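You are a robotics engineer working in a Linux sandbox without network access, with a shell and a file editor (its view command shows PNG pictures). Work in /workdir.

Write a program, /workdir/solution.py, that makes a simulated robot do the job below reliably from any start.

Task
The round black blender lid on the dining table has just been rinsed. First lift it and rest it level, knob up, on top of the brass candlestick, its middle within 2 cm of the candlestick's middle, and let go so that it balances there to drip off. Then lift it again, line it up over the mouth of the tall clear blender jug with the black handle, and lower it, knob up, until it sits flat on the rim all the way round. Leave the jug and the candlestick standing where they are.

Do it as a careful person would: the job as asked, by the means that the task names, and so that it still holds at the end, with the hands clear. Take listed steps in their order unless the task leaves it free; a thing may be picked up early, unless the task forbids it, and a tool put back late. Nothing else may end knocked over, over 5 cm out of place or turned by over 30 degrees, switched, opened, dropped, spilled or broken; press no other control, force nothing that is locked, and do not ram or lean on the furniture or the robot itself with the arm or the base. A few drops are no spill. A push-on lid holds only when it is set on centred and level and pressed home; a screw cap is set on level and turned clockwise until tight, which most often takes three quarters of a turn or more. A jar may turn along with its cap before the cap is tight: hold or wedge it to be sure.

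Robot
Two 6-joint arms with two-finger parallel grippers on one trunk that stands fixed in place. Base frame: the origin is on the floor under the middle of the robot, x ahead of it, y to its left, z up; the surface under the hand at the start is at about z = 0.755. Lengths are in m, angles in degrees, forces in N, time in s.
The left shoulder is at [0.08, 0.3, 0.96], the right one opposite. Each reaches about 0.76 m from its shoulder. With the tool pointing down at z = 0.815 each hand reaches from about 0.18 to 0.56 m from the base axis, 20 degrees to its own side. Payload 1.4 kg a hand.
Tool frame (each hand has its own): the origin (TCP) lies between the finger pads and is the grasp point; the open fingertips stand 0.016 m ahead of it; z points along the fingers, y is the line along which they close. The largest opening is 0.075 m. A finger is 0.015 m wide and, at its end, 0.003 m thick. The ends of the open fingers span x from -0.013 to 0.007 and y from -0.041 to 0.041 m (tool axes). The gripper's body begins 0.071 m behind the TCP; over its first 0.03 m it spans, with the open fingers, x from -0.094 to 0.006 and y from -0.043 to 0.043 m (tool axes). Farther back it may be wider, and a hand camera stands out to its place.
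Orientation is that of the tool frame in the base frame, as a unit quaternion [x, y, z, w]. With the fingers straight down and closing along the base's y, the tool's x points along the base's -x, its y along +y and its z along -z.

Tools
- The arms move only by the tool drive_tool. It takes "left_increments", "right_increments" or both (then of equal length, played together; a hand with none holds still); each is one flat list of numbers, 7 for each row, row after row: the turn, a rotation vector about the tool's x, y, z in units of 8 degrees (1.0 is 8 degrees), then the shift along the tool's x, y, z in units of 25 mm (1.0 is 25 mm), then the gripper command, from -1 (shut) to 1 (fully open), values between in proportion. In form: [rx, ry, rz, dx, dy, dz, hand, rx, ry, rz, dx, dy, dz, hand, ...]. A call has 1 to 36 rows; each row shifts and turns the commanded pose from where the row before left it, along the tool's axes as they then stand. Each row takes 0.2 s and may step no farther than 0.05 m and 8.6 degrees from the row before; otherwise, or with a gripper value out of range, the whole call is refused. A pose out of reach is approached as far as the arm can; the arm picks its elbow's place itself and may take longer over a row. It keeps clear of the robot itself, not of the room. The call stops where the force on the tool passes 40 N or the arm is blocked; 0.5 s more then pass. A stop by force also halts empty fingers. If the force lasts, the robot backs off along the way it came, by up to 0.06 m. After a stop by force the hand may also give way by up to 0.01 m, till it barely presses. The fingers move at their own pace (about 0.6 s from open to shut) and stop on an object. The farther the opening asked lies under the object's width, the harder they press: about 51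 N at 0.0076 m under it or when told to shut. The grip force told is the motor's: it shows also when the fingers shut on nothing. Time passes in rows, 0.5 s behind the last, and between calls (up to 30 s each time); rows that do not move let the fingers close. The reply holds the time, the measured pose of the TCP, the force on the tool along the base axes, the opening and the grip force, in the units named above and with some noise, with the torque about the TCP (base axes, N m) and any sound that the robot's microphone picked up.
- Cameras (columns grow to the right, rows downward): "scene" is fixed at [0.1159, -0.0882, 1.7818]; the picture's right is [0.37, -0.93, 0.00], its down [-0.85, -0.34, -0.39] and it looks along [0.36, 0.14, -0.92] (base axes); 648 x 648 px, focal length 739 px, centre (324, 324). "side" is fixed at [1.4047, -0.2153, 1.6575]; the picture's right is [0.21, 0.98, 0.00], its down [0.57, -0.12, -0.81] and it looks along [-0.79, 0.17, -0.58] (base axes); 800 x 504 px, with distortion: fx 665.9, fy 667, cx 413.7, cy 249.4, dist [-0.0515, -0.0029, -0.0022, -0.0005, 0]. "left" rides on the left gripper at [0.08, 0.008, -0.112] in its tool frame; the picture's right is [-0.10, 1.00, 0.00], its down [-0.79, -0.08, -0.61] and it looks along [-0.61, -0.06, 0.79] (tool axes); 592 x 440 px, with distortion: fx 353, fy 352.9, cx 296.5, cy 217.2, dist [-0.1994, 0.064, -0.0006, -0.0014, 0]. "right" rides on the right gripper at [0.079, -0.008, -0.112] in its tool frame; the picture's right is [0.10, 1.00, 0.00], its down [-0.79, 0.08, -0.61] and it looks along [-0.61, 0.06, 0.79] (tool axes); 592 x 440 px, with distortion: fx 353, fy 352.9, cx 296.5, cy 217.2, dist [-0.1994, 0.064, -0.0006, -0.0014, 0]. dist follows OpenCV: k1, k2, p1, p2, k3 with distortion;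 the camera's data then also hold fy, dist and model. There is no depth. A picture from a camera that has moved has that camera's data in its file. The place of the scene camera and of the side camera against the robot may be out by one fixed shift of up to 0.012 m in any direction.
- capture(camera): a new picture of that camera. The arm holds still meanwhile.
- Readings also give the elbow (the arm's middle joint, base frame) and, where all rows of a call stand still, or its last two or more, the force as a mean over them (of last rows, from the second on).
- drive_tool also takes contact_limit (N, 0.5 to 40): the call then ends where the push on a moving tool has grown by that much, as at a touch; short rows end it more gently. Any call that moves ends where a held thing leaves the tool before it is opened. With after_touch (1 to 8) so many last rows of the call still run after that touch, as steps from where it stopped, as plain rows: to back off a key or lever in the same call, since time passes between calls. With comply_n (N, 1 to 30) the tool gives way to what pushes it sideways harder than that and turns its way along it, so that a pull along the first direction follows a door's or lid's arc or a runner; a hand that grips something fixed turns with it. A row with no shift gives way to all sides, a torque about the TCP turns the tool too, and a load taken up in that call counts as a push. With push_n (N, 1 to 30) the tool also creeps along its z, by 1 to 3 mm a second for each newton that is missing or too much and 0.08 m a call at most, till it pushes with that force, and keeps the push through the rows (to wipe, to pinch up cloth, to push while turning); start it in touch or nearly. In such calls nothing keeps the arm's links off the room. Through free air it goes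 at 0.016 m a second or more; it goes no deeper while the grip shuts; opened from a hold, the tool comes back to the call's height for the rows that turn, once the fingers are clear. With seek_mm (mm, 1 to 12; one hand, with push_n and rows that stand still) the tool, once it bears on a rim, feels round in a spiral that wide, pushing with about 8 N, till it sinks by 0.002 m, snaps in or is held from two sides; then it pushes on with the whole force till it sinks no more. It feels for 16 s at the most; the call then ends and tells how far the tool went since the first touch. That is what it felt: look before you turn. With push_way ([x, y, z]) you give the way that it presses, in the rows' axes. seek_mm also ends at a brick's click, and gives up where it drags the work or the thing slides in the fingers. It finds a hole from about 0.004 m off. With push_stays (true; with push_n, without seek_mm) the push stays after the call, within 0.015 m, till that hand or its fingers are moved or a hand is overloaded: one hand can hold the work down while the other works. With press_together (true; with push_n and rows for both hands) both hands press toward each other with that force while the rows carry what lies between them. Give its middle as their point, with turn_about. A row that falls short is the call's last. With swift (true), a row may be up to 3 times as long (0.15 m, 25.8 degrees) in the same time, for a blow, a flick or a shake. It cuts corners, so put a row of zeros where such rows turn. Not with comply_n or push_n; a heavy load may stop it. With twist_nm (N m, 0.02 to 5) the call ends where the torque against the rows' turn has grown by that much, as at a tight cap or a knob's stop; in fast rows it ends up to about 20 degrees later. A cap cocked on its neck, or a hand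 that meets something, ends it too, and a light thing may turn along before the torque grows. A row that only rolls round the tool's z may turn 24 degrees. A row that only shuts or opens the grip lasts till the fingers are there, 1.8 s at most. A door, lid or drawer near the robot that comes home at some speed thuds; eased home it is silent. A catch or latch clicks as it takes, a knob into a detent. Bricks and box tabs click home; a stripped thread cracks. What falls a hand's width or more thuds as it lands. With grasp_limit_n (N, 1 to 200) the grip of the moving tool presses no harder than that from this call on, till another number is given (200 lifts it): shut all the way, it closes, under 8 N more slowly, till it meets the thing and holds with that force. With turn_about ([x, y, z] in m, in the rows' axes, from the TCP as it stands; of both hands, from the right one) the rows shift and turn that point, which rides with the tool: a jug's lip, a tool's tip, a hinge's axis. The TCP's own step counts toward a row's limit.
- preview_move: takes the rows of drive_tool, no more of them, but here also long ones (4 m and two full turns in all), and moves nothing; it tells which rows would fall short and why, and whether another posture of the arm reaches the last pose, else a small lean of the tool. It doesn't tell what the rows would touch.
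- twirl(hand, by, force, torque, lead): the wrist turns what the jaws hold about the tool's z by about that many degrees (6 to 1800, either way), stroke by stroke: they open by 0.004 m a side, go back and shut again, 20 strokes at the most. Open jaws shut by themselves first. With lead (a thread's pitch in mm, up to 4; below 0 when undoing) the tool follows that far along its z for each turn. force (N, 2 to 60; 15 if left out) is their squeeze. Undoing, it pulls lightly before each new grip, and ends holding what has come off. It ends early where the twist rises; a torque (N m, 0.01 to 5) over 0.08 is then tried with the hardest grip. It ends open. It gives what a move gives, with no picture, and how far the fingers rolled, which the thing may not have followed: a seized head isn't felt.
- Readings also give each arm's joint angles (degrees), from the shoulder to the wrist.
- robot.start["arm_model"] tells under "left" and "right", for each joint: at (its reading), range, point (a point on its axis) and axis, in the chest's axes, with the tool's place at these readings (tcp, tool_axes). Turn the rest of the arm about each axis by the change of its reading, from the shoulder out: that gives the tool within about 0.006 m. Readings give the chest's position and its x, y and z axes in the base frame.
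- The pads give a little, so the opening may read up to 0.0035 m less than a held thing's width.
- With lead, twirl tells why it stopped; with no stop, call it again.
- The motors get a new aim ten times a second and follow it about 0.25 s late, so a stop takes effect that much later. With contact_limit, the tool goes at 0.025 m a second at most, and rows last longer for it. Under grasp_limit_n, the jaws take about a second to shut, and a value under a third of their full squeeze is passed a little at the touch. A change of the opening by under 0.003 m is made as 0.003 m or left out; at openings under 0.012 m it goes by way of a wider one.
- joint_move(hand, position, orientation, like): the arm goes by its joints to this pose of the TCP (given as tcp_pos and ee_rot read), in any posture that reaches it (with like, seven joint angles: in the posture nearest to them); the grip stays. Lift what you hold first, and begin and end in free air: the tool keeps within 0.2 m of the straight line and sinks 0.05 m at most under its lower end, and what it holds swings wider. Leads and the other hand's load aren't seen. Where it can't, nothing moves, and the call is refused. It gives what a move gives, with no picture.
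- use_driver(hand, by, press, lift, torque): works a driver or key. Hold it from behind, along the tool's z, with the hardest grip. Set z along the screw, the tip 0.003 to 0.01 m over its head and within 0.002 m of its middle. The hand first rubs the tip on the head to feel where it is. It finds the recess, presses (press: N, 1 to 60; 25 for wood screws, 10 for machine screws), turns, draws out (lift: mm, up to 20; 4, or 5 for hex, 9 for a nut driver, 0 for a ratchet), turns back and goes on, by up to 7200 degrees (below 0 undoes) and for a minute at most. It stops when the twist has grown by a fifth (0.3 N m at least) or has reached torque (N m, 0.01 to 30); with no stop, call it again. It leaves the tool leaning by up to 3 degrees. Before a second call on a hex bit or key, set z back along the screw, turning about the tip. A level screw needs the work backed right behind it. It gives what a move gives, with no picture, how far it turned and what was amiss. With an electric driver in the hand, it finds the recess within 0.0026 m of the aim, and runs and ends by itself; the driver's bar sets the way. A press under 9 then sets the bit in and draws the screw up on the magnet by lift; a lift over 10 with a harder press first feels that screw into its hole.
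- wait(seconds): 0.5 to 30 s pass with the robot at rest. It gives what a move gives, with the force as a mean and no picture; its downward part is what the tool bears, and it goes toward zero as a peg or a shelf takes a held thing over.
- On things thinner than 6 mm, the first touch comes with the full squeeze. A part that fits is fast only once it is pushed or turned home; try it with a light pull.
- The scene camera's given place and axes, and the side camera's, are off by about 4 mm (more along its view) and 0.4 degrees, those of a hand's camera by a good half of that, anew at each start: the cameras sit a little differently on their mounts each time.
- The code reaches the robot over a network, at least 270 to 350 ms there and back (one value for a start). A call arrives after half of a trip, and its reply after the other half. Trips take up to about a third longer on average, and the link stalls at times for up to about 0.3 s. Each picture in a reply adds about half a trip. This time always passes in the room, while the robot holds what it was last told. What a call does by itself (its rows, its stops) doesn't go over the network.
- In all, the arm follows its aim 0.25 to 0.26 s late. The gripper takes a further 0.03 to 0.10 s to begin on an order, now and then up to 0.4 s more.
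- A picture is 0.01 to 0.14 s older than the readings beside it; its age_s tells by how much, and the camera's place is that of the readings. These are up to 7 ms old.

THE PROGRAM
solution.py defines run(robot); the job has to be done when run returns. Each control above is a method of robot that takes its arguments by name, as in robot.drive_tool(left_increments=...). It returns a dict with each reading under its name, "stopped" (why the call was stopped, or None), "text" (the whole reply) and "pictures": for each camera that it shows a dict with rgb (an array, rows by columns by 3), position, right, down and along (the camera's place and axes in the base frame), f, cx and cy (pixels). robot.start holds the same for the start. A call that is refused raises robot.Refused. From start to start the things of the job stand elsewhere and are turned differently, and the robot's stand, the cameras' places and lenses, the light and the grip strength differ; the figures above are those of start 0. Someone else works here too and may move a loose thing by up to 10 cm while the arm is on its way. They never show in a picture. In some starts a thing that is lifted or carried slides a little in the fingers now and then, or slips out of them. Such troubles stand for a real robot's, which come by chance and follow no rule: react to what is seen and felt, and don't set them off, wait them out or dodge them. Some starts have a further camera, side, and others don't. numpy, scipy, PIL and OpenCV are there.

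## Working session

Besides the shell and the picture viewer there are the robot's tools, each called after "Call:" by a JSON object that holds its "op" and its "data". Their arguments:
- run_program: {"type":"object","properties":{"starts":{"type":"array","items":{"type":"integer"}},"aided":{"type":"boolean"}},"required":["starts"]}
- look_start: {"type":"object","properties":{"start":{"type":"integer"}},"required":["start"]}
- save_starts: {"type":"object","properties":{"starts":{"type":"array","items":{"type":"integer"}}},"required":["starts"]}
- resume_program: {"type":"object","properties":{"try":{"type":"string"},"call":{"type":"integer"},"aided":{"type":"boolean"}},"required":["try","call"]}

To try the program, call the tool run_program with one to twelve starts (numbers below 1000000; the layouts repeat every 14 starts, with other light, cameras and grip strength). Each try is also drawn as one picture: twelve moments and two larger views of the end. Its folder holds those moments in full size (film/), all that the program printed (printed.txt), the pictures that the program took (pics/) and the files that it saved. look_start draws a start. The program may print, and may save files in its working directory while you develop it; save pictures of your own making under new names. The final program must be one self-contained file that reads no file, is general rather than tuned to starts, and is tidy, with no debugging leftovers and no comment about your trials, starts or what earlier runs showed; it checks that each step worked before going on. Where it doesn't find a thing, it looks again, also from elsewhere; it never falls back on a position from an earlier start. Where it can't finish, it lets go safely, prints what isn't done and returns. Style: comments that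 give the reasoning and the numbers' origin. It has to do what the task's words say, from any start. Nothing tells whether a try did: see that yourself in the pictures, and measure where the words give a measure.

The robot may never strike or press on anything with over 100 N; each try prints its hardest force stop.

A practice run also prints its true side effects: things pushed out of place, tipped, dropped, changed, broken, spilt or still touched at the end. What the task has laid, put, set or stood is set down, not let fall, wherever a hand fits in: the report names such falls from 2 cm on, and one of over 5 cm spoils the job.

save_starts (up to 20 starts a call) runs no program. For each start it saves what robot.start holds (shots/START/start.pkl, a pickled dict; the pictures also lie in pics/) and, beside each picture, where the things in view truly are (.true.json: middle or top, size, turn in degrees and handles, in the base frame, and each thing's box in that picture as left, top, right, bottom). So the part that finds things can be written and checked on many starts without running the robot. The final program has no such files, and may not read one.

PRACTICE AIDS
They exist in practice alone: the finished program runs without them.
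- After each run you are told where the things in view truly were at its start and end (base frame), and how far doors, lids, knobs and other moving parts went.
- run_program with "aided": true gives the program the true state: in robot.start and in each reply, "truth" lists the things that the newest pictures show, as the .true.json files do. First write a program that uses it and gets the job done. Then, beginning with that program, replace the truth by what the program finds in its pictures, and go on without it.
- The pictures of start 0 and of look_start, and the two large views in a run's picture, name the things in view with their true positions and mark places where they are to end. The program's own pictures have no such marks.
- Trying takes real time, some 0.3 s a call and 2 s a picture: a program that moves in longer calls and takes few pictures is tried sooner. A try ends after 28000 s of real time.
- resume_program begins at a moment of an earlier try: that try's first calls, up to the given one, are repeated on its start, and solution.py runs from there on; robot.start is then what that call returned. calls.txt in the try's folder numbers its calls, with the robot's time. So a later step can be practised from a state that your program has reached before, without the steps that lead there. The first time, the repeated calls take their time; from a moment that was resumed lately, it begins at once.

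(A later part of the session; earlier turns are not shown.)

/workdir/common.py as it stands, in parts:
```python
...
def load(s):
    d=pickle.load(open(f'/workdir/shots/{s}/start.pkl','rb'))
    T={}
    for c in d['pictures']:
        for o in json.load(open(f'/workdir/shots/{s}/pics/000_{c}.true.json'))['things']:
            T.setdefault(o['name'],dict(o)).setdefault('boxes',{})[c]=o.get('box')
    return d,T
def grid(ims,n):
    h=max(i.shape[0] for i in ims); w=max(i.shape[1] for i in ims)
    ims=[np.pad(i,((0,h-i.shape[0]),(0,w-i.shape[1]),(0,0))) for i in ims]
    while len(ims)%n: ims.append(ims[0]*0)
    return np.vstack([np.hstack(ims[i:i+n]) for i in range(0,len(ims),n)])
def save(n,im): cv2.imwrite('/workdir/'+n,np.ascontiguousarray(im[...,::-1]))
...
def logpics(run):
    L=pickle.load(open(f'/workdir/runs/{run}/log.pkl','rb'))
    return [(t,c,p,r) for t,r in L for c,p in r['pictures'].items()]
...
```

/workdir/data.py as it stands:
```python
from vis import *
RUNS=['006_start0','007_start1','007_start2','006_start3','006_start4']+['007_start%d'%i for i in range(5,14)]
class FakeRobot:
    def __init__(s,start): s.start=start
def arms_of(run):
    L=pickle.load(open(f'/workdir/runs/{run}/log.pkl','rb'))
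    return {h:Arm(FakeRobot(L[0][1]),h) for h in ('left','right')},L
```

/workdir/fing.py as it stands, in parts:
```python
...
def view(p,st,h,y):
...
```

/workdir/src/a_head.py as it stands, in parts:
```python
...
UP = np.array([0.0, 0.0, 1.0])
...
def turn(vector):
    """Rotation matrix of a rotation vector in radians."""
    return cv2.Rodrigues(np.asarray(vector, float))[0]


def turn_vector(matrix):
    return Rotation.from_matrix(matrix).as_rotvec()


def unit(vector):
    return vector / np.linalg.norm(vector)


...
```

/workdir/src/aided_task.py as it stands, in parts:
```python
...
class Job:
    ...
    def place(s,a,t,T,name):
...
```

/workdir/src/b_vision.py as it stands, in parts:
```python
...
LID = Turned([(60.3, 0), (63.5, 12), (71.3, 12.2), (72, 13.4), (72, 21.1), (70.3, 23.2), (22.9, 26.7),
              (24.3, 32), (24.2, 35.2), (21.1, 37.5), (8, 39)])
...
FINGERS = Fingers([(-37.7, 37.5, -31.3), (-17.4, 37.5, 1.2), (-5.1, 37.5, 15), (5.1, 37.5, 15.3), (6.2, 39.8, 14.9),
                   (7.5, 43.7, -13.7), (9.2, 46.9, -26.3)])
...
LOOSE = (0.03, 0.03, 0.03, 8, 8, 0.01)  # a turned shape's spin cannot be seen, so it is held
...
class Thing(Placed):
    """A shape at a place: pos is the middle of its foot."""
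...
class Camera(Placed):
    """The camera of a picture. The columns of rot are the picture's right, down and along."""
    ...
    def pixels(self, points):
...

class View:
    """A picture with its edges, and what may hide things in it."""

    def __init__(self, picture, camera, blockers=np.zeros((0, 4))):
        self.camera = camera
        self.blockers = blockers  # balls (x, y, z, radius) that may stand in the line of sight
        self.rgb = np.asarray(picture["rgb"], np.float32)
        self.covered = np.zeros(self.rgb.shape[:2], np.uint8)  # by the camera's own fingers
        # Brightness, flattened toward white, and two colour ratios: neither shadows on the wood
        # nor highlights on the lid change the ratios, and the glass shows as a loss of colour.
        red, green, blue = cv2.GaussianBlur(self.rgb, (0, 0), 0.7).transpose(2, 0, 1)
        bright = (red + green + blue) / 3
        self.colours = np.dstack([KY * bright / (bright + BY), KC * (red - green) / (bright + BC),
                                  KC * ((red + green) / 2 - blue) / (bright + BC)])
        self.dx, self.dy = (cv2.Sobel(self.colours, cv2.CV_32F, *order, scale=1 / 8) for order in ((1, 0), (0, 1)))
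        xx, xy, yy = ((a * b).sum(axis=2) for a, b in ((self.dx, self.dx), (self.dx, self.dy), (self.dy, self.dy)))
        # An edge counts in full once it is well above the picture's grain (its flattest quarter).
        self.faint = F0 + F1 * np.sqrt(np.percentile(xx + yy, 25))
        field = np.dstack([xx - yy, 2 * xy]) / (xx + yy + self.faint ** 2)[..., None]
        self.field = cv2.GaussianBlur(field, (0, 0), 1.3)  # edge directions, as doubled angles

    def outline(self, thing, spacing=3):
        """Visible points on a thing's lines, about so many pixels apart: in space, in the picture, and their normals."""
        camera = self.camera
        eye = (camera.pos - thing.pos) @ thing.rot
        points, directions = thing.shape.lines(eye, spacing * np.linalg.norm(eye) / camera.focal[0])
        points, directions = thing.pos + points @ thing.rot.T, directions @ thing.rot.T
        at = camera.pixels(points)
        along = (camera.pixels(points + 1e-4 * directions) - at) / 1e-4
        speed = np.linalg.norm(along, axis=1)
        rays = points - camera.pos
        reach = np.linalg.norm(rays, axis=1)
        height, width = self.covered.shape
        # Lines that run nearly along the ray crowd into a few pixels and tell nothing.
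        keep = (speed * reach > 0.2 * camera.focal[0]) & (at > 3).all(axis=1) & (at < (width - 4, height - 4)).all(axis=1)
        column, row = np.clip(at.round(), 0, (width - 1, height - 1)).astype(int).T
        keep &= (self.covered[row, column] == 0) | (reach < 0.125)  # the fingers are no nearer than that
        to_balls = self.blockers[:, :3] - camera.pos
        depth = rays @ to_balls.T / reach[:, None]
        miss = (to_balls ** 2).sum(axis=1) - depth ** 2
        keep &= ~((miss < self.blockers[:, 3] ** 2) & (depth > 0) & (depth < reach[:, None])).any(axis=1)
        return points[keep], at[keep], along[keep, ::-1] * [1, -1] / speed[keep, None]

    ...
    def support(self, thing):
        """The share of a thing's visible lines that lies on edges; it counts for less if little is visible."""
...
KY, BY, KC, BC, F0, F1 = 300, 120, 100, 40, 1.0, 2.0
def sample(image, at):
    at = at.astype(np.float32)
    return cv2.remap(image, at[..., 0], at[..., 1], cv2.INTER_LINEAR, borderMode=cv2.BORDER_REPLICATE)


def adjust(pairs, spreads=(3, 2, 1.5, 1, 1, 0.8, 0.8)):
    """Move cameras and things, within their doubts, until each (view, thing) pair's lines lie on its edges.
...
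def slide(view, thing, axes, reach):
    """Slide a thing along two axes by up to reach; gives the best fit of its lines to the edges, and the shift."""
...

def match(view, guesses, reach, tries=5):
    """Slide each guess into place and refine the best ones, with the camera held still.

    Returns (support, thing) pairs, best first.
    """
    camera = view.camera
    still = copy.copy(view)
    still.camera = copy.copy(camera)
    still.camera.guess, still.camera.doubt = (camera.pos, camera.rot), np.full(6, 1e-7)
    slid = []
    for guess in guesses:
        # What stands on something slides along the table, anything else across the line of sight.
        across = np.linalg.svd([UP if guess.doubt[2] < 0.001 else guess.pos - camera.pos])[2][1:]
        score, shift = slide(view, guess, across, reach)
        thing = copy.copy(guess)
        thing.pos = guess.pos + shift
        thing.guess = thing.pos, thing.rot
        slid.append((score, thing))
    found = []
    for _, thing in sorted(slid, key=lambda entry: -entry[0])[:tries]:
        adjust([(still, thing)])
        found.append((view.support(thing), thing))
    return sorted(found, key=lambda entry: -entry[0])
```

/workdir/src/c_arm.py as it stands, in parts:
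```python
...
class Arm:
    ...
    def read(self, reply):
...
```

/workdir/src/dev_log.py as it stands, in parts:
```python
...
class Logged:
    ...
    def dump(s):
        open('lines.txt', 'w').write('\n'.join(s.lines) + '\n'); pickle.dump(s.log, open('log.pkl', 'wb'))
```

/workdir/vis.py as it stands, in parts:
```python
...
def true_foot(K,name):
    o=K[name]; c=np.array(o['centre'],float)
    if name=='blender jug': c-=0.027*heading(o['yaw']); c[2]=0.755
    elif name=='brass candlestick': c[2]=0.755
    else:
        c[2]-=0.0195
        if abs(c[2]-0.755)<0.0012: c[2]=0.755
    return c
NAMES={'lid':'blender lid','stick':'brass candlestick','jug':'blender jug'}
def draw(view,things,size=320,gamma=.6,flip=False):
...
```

View /workdir/m0.png

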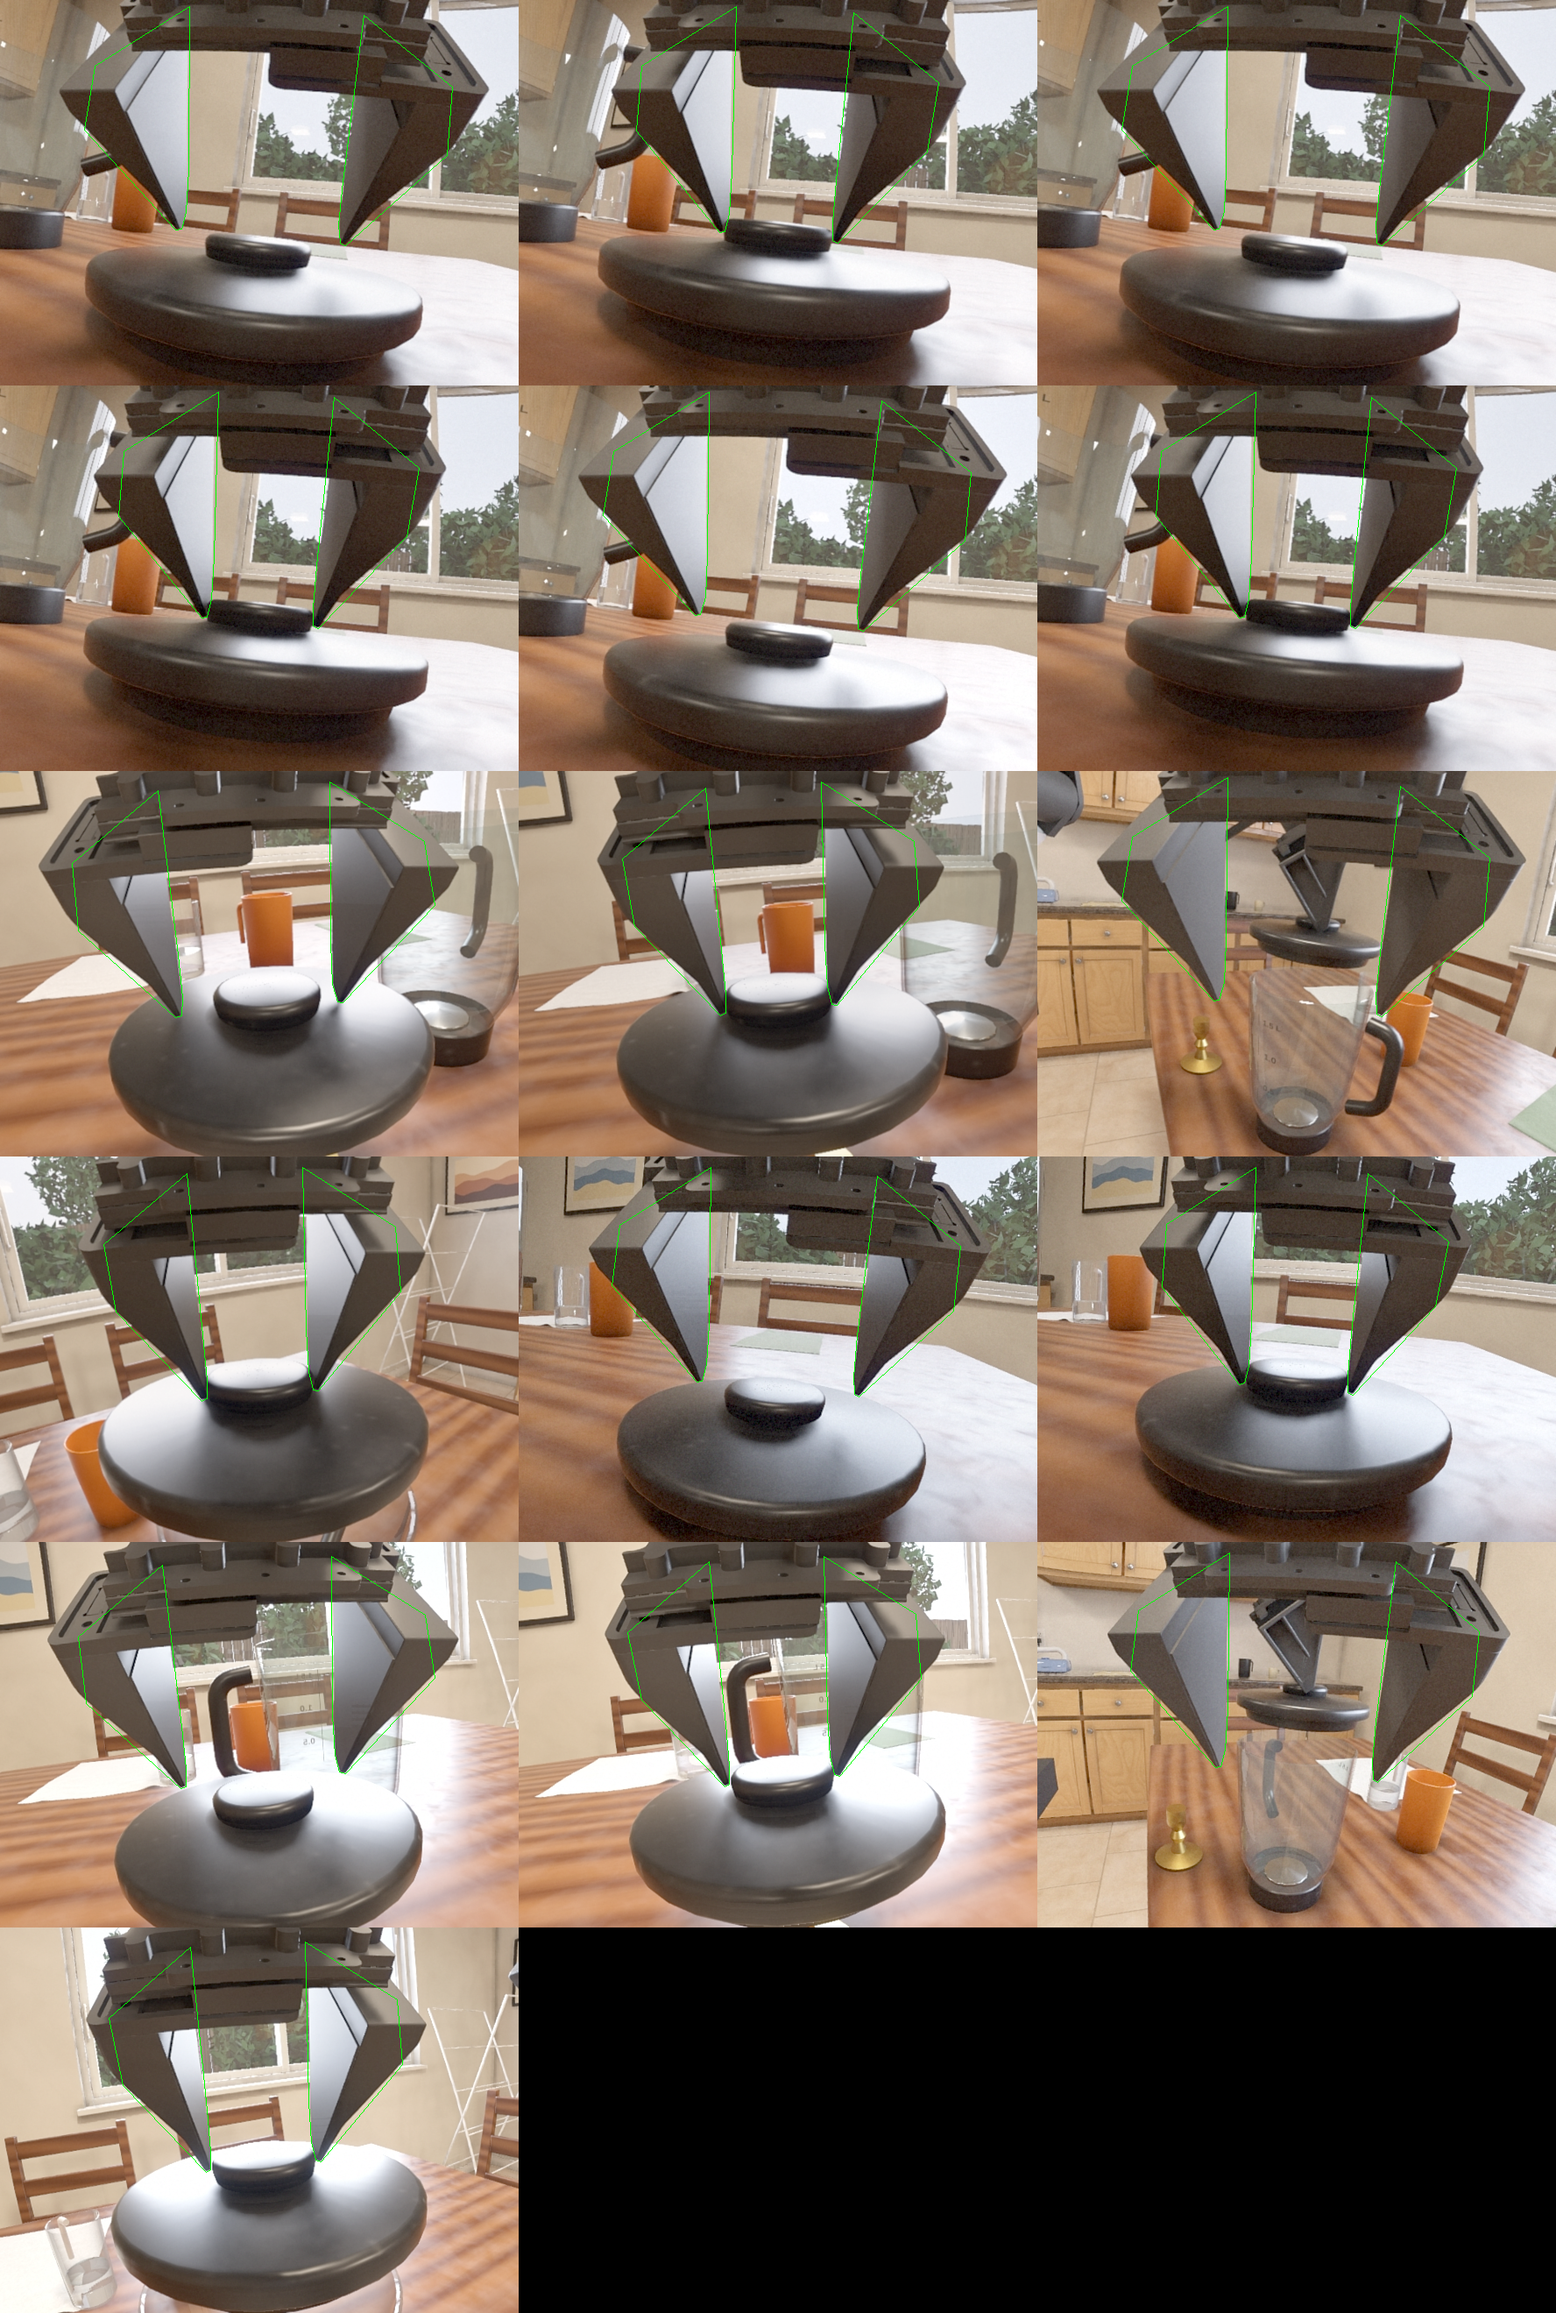

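```bash
cd /workdir && cat > t4.py <<'E'
from data import *
for run in RUNS[1:3]:
    arms,L=arms_of(run); st=L[0][1]
    print({k:v for k,v in st['pictures']['left'].items() if k!='rgb'})
    for t,c,p,r in logpics(run):
        if c in arms:
            a=arms[c]; a.read(r['state']); cam=Camera(p,[1]*6)
            print(t,c,(a.rot.T@(cam.pos-a.pos)*1000).round(2),np.degrees(turn_vector(a.rot.T@cam.rot)).round(2),p.get('age_s'),[k for k in r if 'tcp' in k])
E
python3 t4.py
```

```text
{'position': array([0.32, 0.31, 1.  ]), 'right': array([0.11, 0.99, 0.  ]), 'down': array([ 0.79, -0.09,  0.6 ]), 'along': array([ 0.6 , -0.06, -0.8 ]), 'f': 353.0, 'cx': 296.5, 'cy': 217.2, 'fy': 352.9, 'dist': array([-0.2 ,  0.06, -0.  , -0.  ,  0.  ]), 'model': 'radial', 'age_s': 0.055}Traceback (most recent call last):
  File "/workdir/t4.py", line 7, in <module>
    a=arms[c]; a.read(r['state']); cam=Camera(p,[1]*6)
                      ~^^^^^^^^^
KeyError: 'state'
```

```bash
cd /workdir && sed -i "s/a.read(r\['state'\])/a.read(r.get('state',r))/; s/print({k:v for/print({k:(v.tolist() if hasattr(v,'tolist') else v) for/" t4.py && python3 t4.py
```

```text
{'position': [0.3168, 0.3089, 1.0019], 'right': [0.106, 0.9943, 0.0049], 'down': [0.7933, -0.0876, 0.6025], 'along': [0.5996, -0.0599, -0.7981], 'f': 353.0, 'cx': 296.5, 'cy': 217.2, 'fy': 352.9, 'dist': [-0.1994, 0.064, -0.0006, -0.0014, 0.0], 'model': 'radial', 'age_s': 0.055}
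start right [  77.9    -8.03 -112.15] [-30.43 -27.68  81.04] 0.023 ['left_tcp_pos', 'right_tcp_pos']
start left [  79.      9.05 -112.06] [-28.37 -31.31  91.81] 0.055 ['left_tcp_pos', 'right_tcp_pos']
capture pre right [  77.68   -8.39 -111.53] [-30.44 -27.65  81.11] 0.03 []
capture pre right [  78.13   -8.56 -111.62] [-30.5  -27.61  81.16] 0.044 []
capture over right [  77.32   -8.82 -111.29] [-30.64 -27.58  81.06] 0.046 []
capture near right [  78.17   -8.38 -111.43] [-30.53 -27.65  81.02] 0.032 []
capture down right [  77.98   -8.62 -111.33] [-30.54 -27.7   81.03] 0.026 []
capture closed right [  78.13   -8.06 -111.2 ] [-30.51 -27.7   81.06] 0.032 []
capture lifted right [  78.12   -8.09 -111.34] [-30.42 -27.7   81.11] 0.038 []
capture stick hover left [  80.22    9.25 -112.5 ] [-28.28 -31.41  91.71] 0.042 []
capture stick hover right [  78.71   -9.67 -112.01] [-30.59 -27.62  81.25] 0.046 []
capture stick low left [  80.34    9.29 -112.73] [-28.39 -31.37  91.73] 0.034 []
capture stick low right [  78.52   -9.34 -111.28] [-30.67 -27.72  81.  ] 0.034 []
capture stick seated left [  80.23    9.16 -112.82] [-28.35 -31.3   91.65] 0.03 []
capture stick left left [  80.01    9.16 -113.03] [-28.35 -31.3   91.7 ] 0.053 []
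capture stick left right [  79.2  -10.1 -112. ] [-30.45 -27.62  81.18] 0.05 []
capture pre left [  79.29    9.41 -111.95] [-28.38 -31.41  91.75] 0.047 []
capture over left [  79.24    9.72 -111.88] [-28.32 -31.38  91.71] 0.029 []
capture near left [  78.95    9.78 -111.86] [-28.3  -31.32  91.77] 0.039 []
capture down left [  78.72    9.3  -111.8 ] [-28.39 -31.29  91.73] 0.026 []
capture closed left [  79.08    9.51 -111.98] [-28.35 -31.31  91.63] 0.033 []
capture lifted left [  79.33    9.39 -111.83] [-28.38 -31.33  91.74] 0.038 []
capture jug hover right [  78.92   -9.75 -112.06] [-30.62 -27.67  81.12] 0.028 []
capture jug hover left [  79.13    9.28 -111.91] [-28.35 -31.36  91.74] 0.049 []
capture jug low right [  78.88   -9.83 -112.03] [-30.63 -27.67  81.1 ] 0.036 []
capture jug low left [  79.48    9.4  -111.92] [-28.4  -31.33  91.69] 0.033 []
capture jug seated right [  78.95   -9.53 -111.98] [-30.57 -27.74  81.22] 0.038 []
capture jug left right [  79.02   -9.57 -112.03] [-30.6  -27.73  81.19] 0.05 []
capture jug left left [  79.67    9.31 -112.05] [-28.32 -31.36  91.78] 0.048 []
{'position': [0.3165, 0.3071, 0.9978], 'right': [0.1085, 0.9941, 0.0065], 'down': [0.7851, -0.0898, 0.6128], 'along': [0.6098, -0.0614, -0.7902], 'f': 353.0, 'cx': 296.5, 'cy': 217.2, 'fy': 352.9, 'dist': [-0.1994, 0.064, -0.0006, -0.0014, 0.0], 'model': 'radial', 'age_s': 0.041}
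start right [  79.99   -6.36 -112.6 ] [-30.51 -27.8   81.02] 0.047 ['left_tcp_pos', 'right_tcp_pos']
start left [  80.77    7.4  -112.12] [-28.45 -31.31  91.73] 0.041 ['left_tcp_pos', 'right_tcp_pos']
capture pre right [  79.26   -6.15 -111.72] [-30.66 -27.71  81.  ] 0.018 []
capture over right [  78.96   -5.95 -112.52] [-30.51 -27.72  81.11] 0.047 []
capture near right [  79.21   -6.38 -112.02] [-30.61 -27.72  81.12] 0.046 []
capture down right [  79.45   -6.8  -112.2 ] [-30.51 -27.69  81.15] 0.035 []
capture closed right [  79.42   -6.36 -112.32] [-30.52 -27.67  81.09] 0.045 []
capture lifted right [  77.66   -6.1  -112.42] [-30.63 -27.87  81.06] 0.023 []
capture stick hover left [  80.32    7.01 -112.13] [-28.37 -31.48  91.61] 0.045 []
capture stick hover right [  78.6    -6.56 -111.84] [-30.57 -27.58  81.06] 0.046 []
capture stick low left [  80.24    7.24 -112.44] [-28.47 -31.45  91.7 ] 0.031 []
capture stick low right [  78.71   -6.47 -112.16] [-30.54 -27.7   81.04] 0.018 []
capture stick seated left [  80.01    6.95 -112.49] [-28.45 -31.45  91.69] 0.024 []
capture stick left left [  79.85    6.96 -112.62] [-28.43 -31.38  91.76] 0.021 []
capture stick left right [  79.23   -6.65 -112.01] [-30.61 -27.6   81.06] 0.022 []
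capture pre left [  80.1     7.35 -112.88] [-28.44 -31.38  91.77] 0.041 []
capture over left [  80.03    7.25 -112.87] [-28.43 -31.37  91.8 ] 0.047 []
capture near left [  79.88    7.37 -113.24] [-28.46 -31.32  91.8 ] 0.046 []
capture down left [  80.29    7.98 -113.18] [-28.46 -31.37  91.74] 0.045 []
capture closed left [  80.3     7.07 -112.79] [-28.52 -31.38  91.7 ] 0.031 []
capture lifted left [  80.15    7.29 -112.93] [-28.37 -31.42  91.84] 0.019 []
capture jug hover right [  78.3    -6.24 -113.17] [-30.55 -27.46  81.32] 0.022 []
capture jug hover left [  80.48    7.27 -112.67] [-28.58 -31.43  91.75] 0.033 []
capture jug low right [  78.41   -6.75 -111.81] [-30.56 -27.71  81.06] 0.042 []
capture jug low left [  80.29    7.56 -113.35] [-28.4  -31.41  91.81] 0.02 []
capture jug seated right [  78.38   -6.84 -111.78] [-30.57 -27.71  81.04] 0.015 []
capture jug left right [  78.38   -6.84 -111.78] [-30.59 -27.72  81.01] 0.025 []
capture jug left left [  80.72    7.04 -112.61] [-28.56 -31.38  91.71] 0.025 []
```

```bash
cd /workdir && python3 - <<'E'
s=open('src/b_vision.py').read()
i=s.index('class View:'); j=s.index('    def outline(self')
s=s[:i]+'''class View:
    """A picture with its edges, and what may hide things in it."""

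    def __init__(self, rgb, camera, blockers=np.zeros((0, 4)), hulls=()):
        self.rgb, self.camera = np.asarray(rgb, np.float32), camera
        self.blockers = blockers  # balls (x, y, z, radius) that may stand in the line of sight
        self.hulls = hulls  # corner points of the parts of the camera's own hand
        self.covered = np.zeros(self.rgb.shape[:2], np.uint8)
        for corners in hulls:
            cv2.fillConvexPoly(self.covered, cv2.convexHull(camera.pixels(corners).round().astype(np.int32)), 1)
        self.covered = cv2.dilate(self.covered, np.ones((5, 5), np.uint8))
        # Brightness, flattened toward white, and two colour ratios: neither shadows on the wood
        # nor highlights on the lid change the ratios, and the glass shows as a loss of colour.
        red, green, blue = cv2.GaussianBlur(self.rgb, (0, 0), 0.7).transpose(2, 0, 1)
        bright = (red + green + blue) / 3
        self.colours = np.dstack([KY * bright / (bright + BY), KC * (red - green) / (bright + BC),
                                  KC * ((red + green) / 2 - blue) / (bright + BC)])
        self.dx, self.dy = (cv2.Sobel(self.colours, cv2.CV_32F, *order, scale=1 / 8) for order in ((1, 0), (0, 1)))
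        xx, xy, yy = ((a * b).sum(axis=2) for a, b in ((self.dx, self.dx), (self.dx, self.dy), (self.dy, self.dy)))
        # An edge counts in full once it is well above the picture's grain (its flattest quarter).
        self.faint = F0 + F1 * np.sqrt(np.percentile(xx + yy, 25))
        field = np.dstack([xx - yy, 2 * xy]) / (xx + yy + self.faint ** 2)[..., None]
        self.field = cv2.GaussianBlur(field, (0, 0), 1.3)  # edge directions, as doubled angles

    def held(self, shrink=1):
        """The same view, so many times coarser, with a camera that adjust leaves in its place."""
        camera = copy.copy(self.camera)
        camera.guess, camera.doubt = (camera.pos, camera.rot), np.full(6, 1e-7)
        camera.focal, camera.centre = camera.focal / shrink, (camera.centre + 0.5) / shrink - 0.5
        rgb = cv2.resize(self.rgb, None, fx=1 / shrink, fy=1 / shrink, interpolation=cv2.INTER_AREA)
        return View(rgb, camera, self.blockers, self.hulls)

'''+s[j:]
i=s.index('def match(')
s=s[:i]+'''def match(view, guesses, reach, tries=5):
    """Slide each guess into place and refine the best ones. Returns (support, thing) pairs, best first."""
    # A thing that is near is first sought in a coarser picture, where it is some 100 pixels wide.
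    width = 2 * guesses[0].shape.radius * view.camera.focal[0] / np.linalg.norm(guesses[0].pos - view.camera.pos)
    fine, coarse = view.held(), view.held(max(1, round(width / 100)))
    slid = []
    for guess in guesses:
        # What stands on something slides along the table, anything else across the line of sight.
        across = np.linalg.svd([UP if guess.doubt[2] < 0.001 else guess.pos - view.camera.pos])[2][1:]
        score, shift = slide(coarse, guess, across, reach)
        thing = copy.copy(guess)
        thing.pos = guess.pos + shift
        thing.guess = thing.pos, thing.rot
        slid.append((score, thing))
    found = []
    for _, thing in sorted(slid, key=lambda entry: -entry[0])[:tries]:
        adjust([(coarse, thing)], (3, 3, 2, 1.5))
        adjust([(fine, thing)])
        found.append((view.support(thing), thing))
    return sorted(found, key=lambda entry: -entry[0])


def around(view, shape, pos, rot, depths, leans):
    """Guesses around an expected pose: nearer and farther, and leaning to either side and to and fro."""
    middle = pos + rot[:, 2] * shape.height / 2
    ray = unit(middle - view.camera.pos)
    guesses = []
    for farther, roll, pitch in itertools.product(depths, leans, leans):
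        leant = turn(np.radians(roll * ray + pitch * unit(np.cross(ray, UP)))) @ rot
        guesses.append(Thing(shape, middle + farther * ray - leant[:, 2] * shape.height / 2, LOOSE, leant))
    return guesses
'''
open('src/b_vision.py','w').write(s)
E
cat >> data.py <<'E'
FHULL=np.array([(-5,37.5,15.5),(6,37.5,15.5),(6,40,15.5),(11,68,-52),(11,37.5,-52),(-20,37.5,1),(-60,37.5,-62),(-20,66,-45)])/1000
RAILS=np.array(list(itertools.product((-.094,.006),(-.06,.06),(-.10,-.065))))
def mounts(arms,st):
    M={}
    for h,a in arms.items():
        a.read(st); p=st['pictures'][h]; cam=Camera(p,[.002]*3+[.25]*3)
        v=View(p['rgb'],cam); f=Thing(FINGERS,a.pos,[1e-7]*6,a.rot); adjust([(v,f)],(6,4,3,2,1.5,1,1))
        M[h]=(a.rot.T@(cam.pos-a.pos),a.rot.T@cam.rot)
    return M
def hand_view(p,a,M,other=None):
    cam=Camera(p,[.008]*3+[4]*3); cam.pos,cam.rot=cam.guess=a.pos+a.rot@M[0],a.rot@M[1]
    H=[(FHULL+[0,(a.width-.075)/2,0])*[1,s,1] for s in(-1,1)]+[RAILS]
    return View(p['rgb'],cam,hulls=[a.pos+h@a.rot.T for h in H],**({} if other is None else {'blockers':other}))
def holder(t,known):
    return None
E
cat > t5.py <<'E'
from data import *
import sys
rng=np.random.default_rng(0)
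tags=sys.argv[1].split(','); ims=[]
for run in RUNS:
    arms,L=arms_of(run); M=mounts(arms,L[0][1])
    for t,c,p,r in logpics(run):
        if t[8:] not in tags or c not in arms: continue
        a=arms[c]; a.read(r['state']); t0=time.time()
        v=hand_view(p,a,M[c]); tr=true_foot(r['known'],NAMES['lid'])
        if np.linalg.norm(tr-a.pos)>.2: continue
        pre=t[8:]=='pre'
        G=around(v,LID,tr+rng.normal(0,1,3)*([.01,.01,0] if pre else .002),np.eye(3),(-.024,-.012,0,.012,.024) if pre else (-.01,0,.01),(-4,0,4))
        F=match(v,G,0.05 if pre else .025)
        s,th=F[0]
        print(run,t[8:],c,'%.2f'%s,[round(f[0],2) for f in F[1:]],(th.pos-tr)*1000,'ax',np.degrees(th.rot[:2,2]),'tilt',r['known'][NAMES['lid']]['tilt'],'%.1fs'%(time.time()-t0))
        im=draw(v,[th],220,flip=True); cv2.putText(im,'%s %s %.2f'%(run[9:],t[8:],s),(3,14),0,.45,(255,255,0),1); ims.append(im)
save('m0.png',grid(ims,8))
E
python3 t5.py pre
```

```text
006_start0 pre right 0.57 [np.float64(0.4), np.float64(0.38), np.float64(0.37), np.float64(0.27)] [-2.14 -0.75 -8.44] ax [ 1.62 -0.73] tilt 0 0.3s
006_start0 pre right 0.57 [np.float64(0.39), np.float64(0.39), np.float64(0.38), np.float64(0.27)] [-1.96 -1.55 -8.24] ax [ 1.6  -0.77] tilt 0 0.3s
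006_start0 pre right 0.41 [np.float64(0.35), np.float64(0.3), np.float64(0.3), np.float64(0.26)] [  8.21   2.24 -16.45] ax [ 4.29 -0.26] tilt 0 0.3s
006_start0 pre left 0.57 [np.float64(0.41), np.float64(0.29), np.float64(0.22), np.float64(0.17)] [ 2.54 -2.06 21.83] ax [-4.04  2.25] tilt 0 0.3s
007_start1 pre right 0.58 [np.float64(0.37), np.float64(0.28), np.float64(0.28), np.float64(0.28)] [-3.98  2.66 -3.74] ax [1.22 0.35] tilt 0 0.3s
007_start1 pre right 0.35 [np.float64(0.32), np.float64(0.31), np.float64(0.3), np.float64(0.29)] [ 9.69  3.09 -5.38] ax [4.91 1.56] tilt 0 0.3s
007_start1 pre left 0.53 [np.float64(0.53), np.float64(0.53), np.float64(0.53), np.float64(0.53)] [-9.22 -3.64 -8.68] ax [3.66 0.79] tilt 0 0.3s
007_start2 pre right 0.33 [np.float64(0.33), np.float64(0.33), np.float64(0.32), np.float64(0.32)] [-0.29  2.4   6.55] ax [2.82 1.49] tilt 0 0.3s
007_start2 pre left 0.65 [np.float64(0.65), np.float64(0.64), np.float64(0.63), np.float64(0.32)] [-2.68 -3.05  5.34] ax [-0.74 -0.53] tilt 0 0.3s
006_start3 pre right 0.65 [np.float64(0.4), np.float64(0.39), np.float64(0.38), np.float64(0.37)] [-7.44  2.04 -5.22] ax [ 2.05 -3.06] tilt 0 0.3s
006_start3 pre left 0.67 [np.float64(0.67), np.float64(0.67), np.float64(0.67), np.float64(0.67)] [ 0.31 -7.95 10.59] ax [-0.64  0.42] tilt 0 0.2s
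006_start4 pre right 0.62 [np.float64(0.62), np.float64(0.62), np.float64(0.62), np.float64(0.41)] [-5.47 -3.57 -7.85] ax [ 2.26 -1.34] tilt 0 0.3s
006_start4 pre left 0.66 [np.float64(0.66), np.float64(0.66), np.float64(0.66), np.float64(0.66)] [ -1.95   2.43 -13.78] ax [ 2.46 -0.91] tilt 0 0.3s
007_start5 pre right 0.66 [np.float64(0.41), np.float64(0.39), np.float64(0.39), np.float64(0.39)] [-1.72 -4.16  1.7 ] ax [0.18 1.39] tilt 0 0.3s
007_start5 pre left 0.49 [np.float64(0.46), np.float64(0.46), np.float64(0.36), np.float64(0.35)] [-1.78 -0.61  4.4 ] ax [-2.39 -2.28] tilt 0 0.3s
007_start6 pre right 0.63 [np.float64(0.38), np.float64(0.37), np.float64(0.37), np.float64(0.35)] [-11.71  -4.23 -16.37] ax [ 4.91 -2.37] tilt 0 0.3s
007_start6 pre left 0.62 [np.float64(0.62), np.float64(0.62), np.float64(0.62), np.float64(0.24)] [-2.42 -6.37 20.5 ] ax [-3.94  0.37] tilt 0 0.3s
007_start7 pre right 0.58 [np.float64(0.58), np.float64(0.41), np.float64(0.36), np.float64(0.35)] [ 3.62  2.68 10.53] ax [-3.66  3.53] tilt 0 0.3s
007_start7 pre left 0.61 [np.float64(0.61), np.float64(0.61), np.float64(0.61), np.float64(0.6)] [1.82 4.41 2.15] ax [-0.1  -1.05] tilt 0 0.3s
007_start8 pre right 0.39 [np.float64(0.39), np.float64(0.39), np.float64(0.35), np.float64(0.35)] [  8.98   3.25 -11.71] ax [ 4.85 -0.51] tilt 0 0.3s
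007_start8 pre right 0.45 [np.float64(0.45), np.float64(0.44), np.float64(0.44), np.float64(0.43)] [ 3.45 -1.13 -8.23] ax [ 6.29 -1.35] tilt 0 0.3s
007_start8 pre left 0.62 [np.float64(0.62), np.float64(0.62), np.float64(0.31), np.float64(0.3)] [-3.81 -5.93 16.36] ax [-3.53 -0.86] tilt 0 0.3s
007_start9 pre right 0.60 [np.float64(0.41), np.float64(0.28), np.float64(0.23), np.float64(0.21)] [ 3.3   9.63 23.18] ax [-5.84  0.34] tilt 0 0.3s
007_start9 pre left 0.57 [np.float64(0.57), np.float64(0.3), np.float64(0.27), np.float64(0.25)] [-3.77  0.13 -1.56] ax [ 0.11 -0.41] tilt 0 0.4s
007_start10 pre right 0.64 [np.float64(0.64), np.float64(0.37), np.float64(0.35), np.float64(0.31)] [-1.7   0.19  5.14] ax [-1.77  2.15] tilt 0 0.3s
007_start10 pre right 0.71 [np.float64(0.71), np.float64(0.41), np.float64(0.33), np.float64(0.3)] [-2.83 -2.35  1.8 ] ax [-2.    1.86] tilt 0 0.3s
007_start10 pre right 0.71 [np.float64(0.42), np.float64(0.41), np.float64(0.39), np.float64(0.38)] [-1.45  0.8   6.19] ax [-2.28  1.58] tilt 0 0.3s
007_start10 pre left 0.63 [np.float64(0.63), np.float64(0.63), np.float64(0.63), np.float64(0.63)] [ -0.58   0.15 -12.31] ax [ 1.73 -2.15] tilt 0 0.3s
007_start11 pre right 0.70 [np.float64(0.7), np.float64(0.69), np.float64(0.69), np.float64(0.69)] [-3.97 -0.63 -1.8 ] ax [ 1.59 -0.55] tilt 0 0.2s
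007_start11 pre right 0.39 [np.float64(0.39), np.float64(0.39), np.float64(0.39), np.float64(0.38)] [-9.77 -2.39 -7.42] ax [-1.79 -3.61] tilt 0 0.3s
007_start11 pre left 0.56 [np.float64(0.56), np.float64(0.56), np.float64(0.56), np.float64(0.56)] [-4.94  3.83 -9.62] ax [ 2.36 -1.42] tilt 0 0.3s
007_start12 pre right 0.35 [np.float64(0.34), np.float64(0.34), np.float64(0.33), np.float64(0.33)] [-0.14 -0.55  5.25] ax [1.72 6.22] tilt 0 0.3s
007_start12 pre left 0.56 [np.float64(0.56), np.float64(0.56), np.float64(0.36), np.float64(0.29)] [-1.31  0.08  8.51] ax [-1.97 -1.53] tilt 0 0.3s
007_start13 pre right 0.48 [np.float64(0.35), np.float64(0.35), np.float64(0.33), np.float64(0.32)] [-3.9   1.97 -9.18] ax [1.3  0.02] tilt 0 0.3s
007_start13 pre left 0.56 [np.float64(0.56), np.float64(0.56), np.float64(0.56), np.float64(0.56)] [ 0.21 -1.95 16.68] ax [-3.1   0.21] tilt 0 0.3s
```

View /workdir/m0.png

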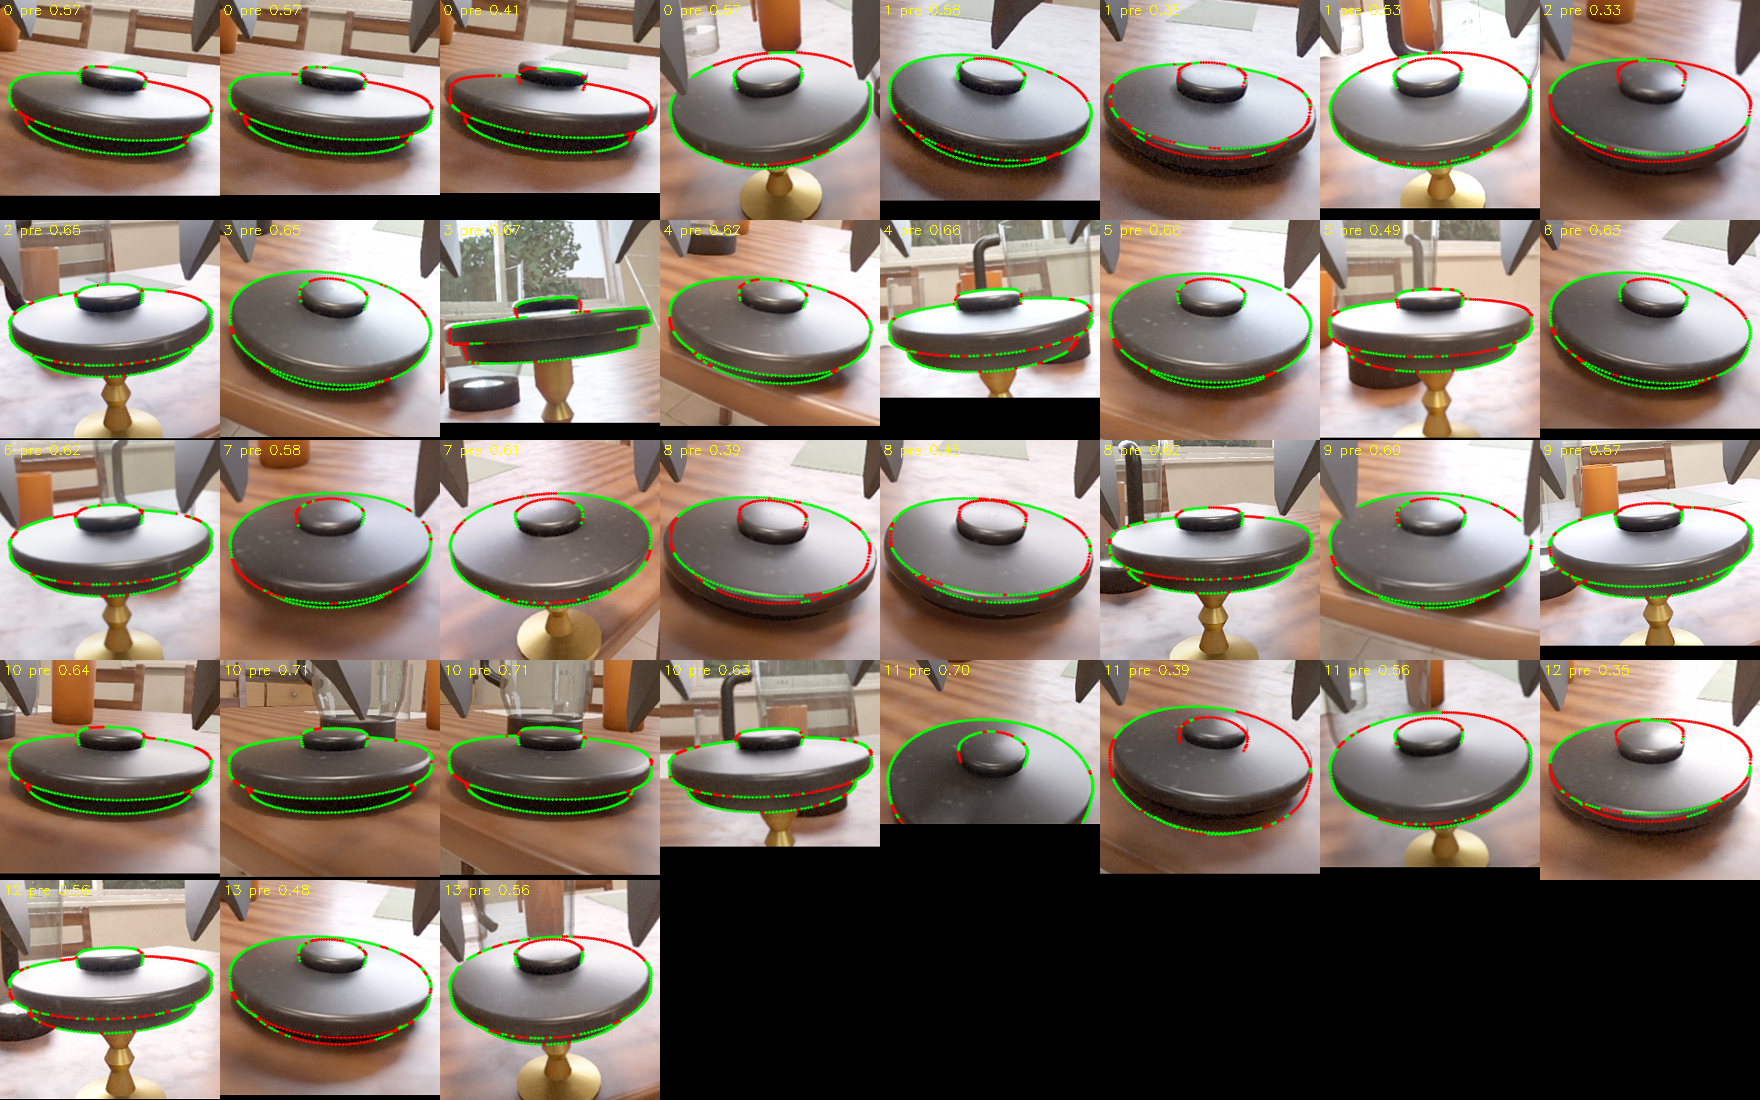

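```bash
cd /workdir && cat > t6.py <<'E'
from data import *
rng=np.random.default_rng(0)
fits=[]
for run in RUNS:
    arms,L=arms_of(run); M=mounts(arms,L[0][1])
    for k,(t,c,p,r) in enumerate(logpics(run)):
        if c not in arms or t=='start': continue
        a=arms[c]; a.read(r['state'])
        v=hand_view(p,a,M[c]); tr=true_foot(r['known'],NAMES['lid'])
        if np.linalg.norm(tr-a.pos)>.35: continue
        G=around(v,LID,tr,np.eye(3),(-.016,-.008,0,.008,.016),(-6,-3,0,3,6))
        F=match(v,G,0.035,14)
        s,th=F[0]
        fits.append((run,k,t,c,s,th.pos,th.rot))
pickle.dump(fits,open('lidfits.pkl','wb'))
print(np.round(np.percentile([f[4] for f in fits],[0,5,10,25,50,75,100]),2),len(fits))
E
time python3 t6.py
cat > t7.py <<'E'
from data import *
fits=pickle.load(open('lidfits.pkl','rb'))
R,Z=np.meshgrid(np.arange(0,78,.125),np.arange(44,-3,-.125))
acc=np.zeros((2,)+R.shape); n=np.zeros(2)
for run in RUNS:
    arms,L=arms_of(run); M=mounts(arms,L[0][1]); P=logpics(run)
    for _,k,t,c,s,pos,rot in [f for f in fits if f[0]==run and f[4]>.55 and f[2][8:] in('pre','near','lifted','over','stick left','jug left')]:
        _,_,p,r=P[k]; a=arms[c]; a.read(r['state']); v=hand_view(p,a,M[c])
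        if np.linalg.norm(pos-a.pos)>.15: continue
        eye=(v.camera.pos-pos)@rot; tw=np.arctan2(eye[1],eye[0])
        xx,xy,yy=((a*b).sum(axis=2) for a,b in((v.dx,v.dx),(v.dx,v.dy),(v.dy,v.dy)))
        fld=np.dstack([xx-yy,2*xy])/(xx+yy+(2*v.faint)**2)[...,None]
        for an in np.radians(np.arange(-75,76,10)):
            o=np.array([np.cos(tw+an),np.sin(tw+an),0]); d=np.array([-o[1],o[0],0])
            X=pos+(R[...,None]*o+Z[...,None]*UP)/1000@rot.T
            at=v.camera.pixels(X); al=v.camera.pixels(X+1e-4*rot@d)-at; al/=np.linalg.norm(al,axis=2)[...,None]
            f=sample(fld.astype(np.float32),at); nx,ny=al[...,1],-al[...,0]
            acc[0]+=(nx*nx-ny*ny)*f[...,0]+2*nx*ny*f[...,1]; n[0]+=1
im=np.clip(acc[0]/n[0]/.7,0,1); im=cv2.applyColorMap((im*255).astype(np.uint8),cv2.COLORMAP_INFERNO)[...,::-1]
im=cv2.resize(im,None,fx=2.5,fy=2.5).copy()
f=lambda r,z:(int(r*20),int((44-z)*20))
for a,b in zip(LID.profile*1000,LID.profile[1:]*1000): cv2.line(im,f(*a),f(*b),(0,255,0),1)
for r in range(0,78,5): cv2.putText(im,str(r),f(r,-2.5),0,.5,(255,255,255))
for z in range(0,44,5): cv2.putText(im,str(z),f(75,z),0,.5,(255,255,255))
save('m0.png',im)
E
time python3 t7.py
```

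```text
[0.2  0.34 0.43 0.55 0.61 0.67 0.81] 389
real	4m5.937s
user	4m6.008s
sys	0m0.846s

real	1m2.381s
user	1m2.206s
sys	0m1.738s
```

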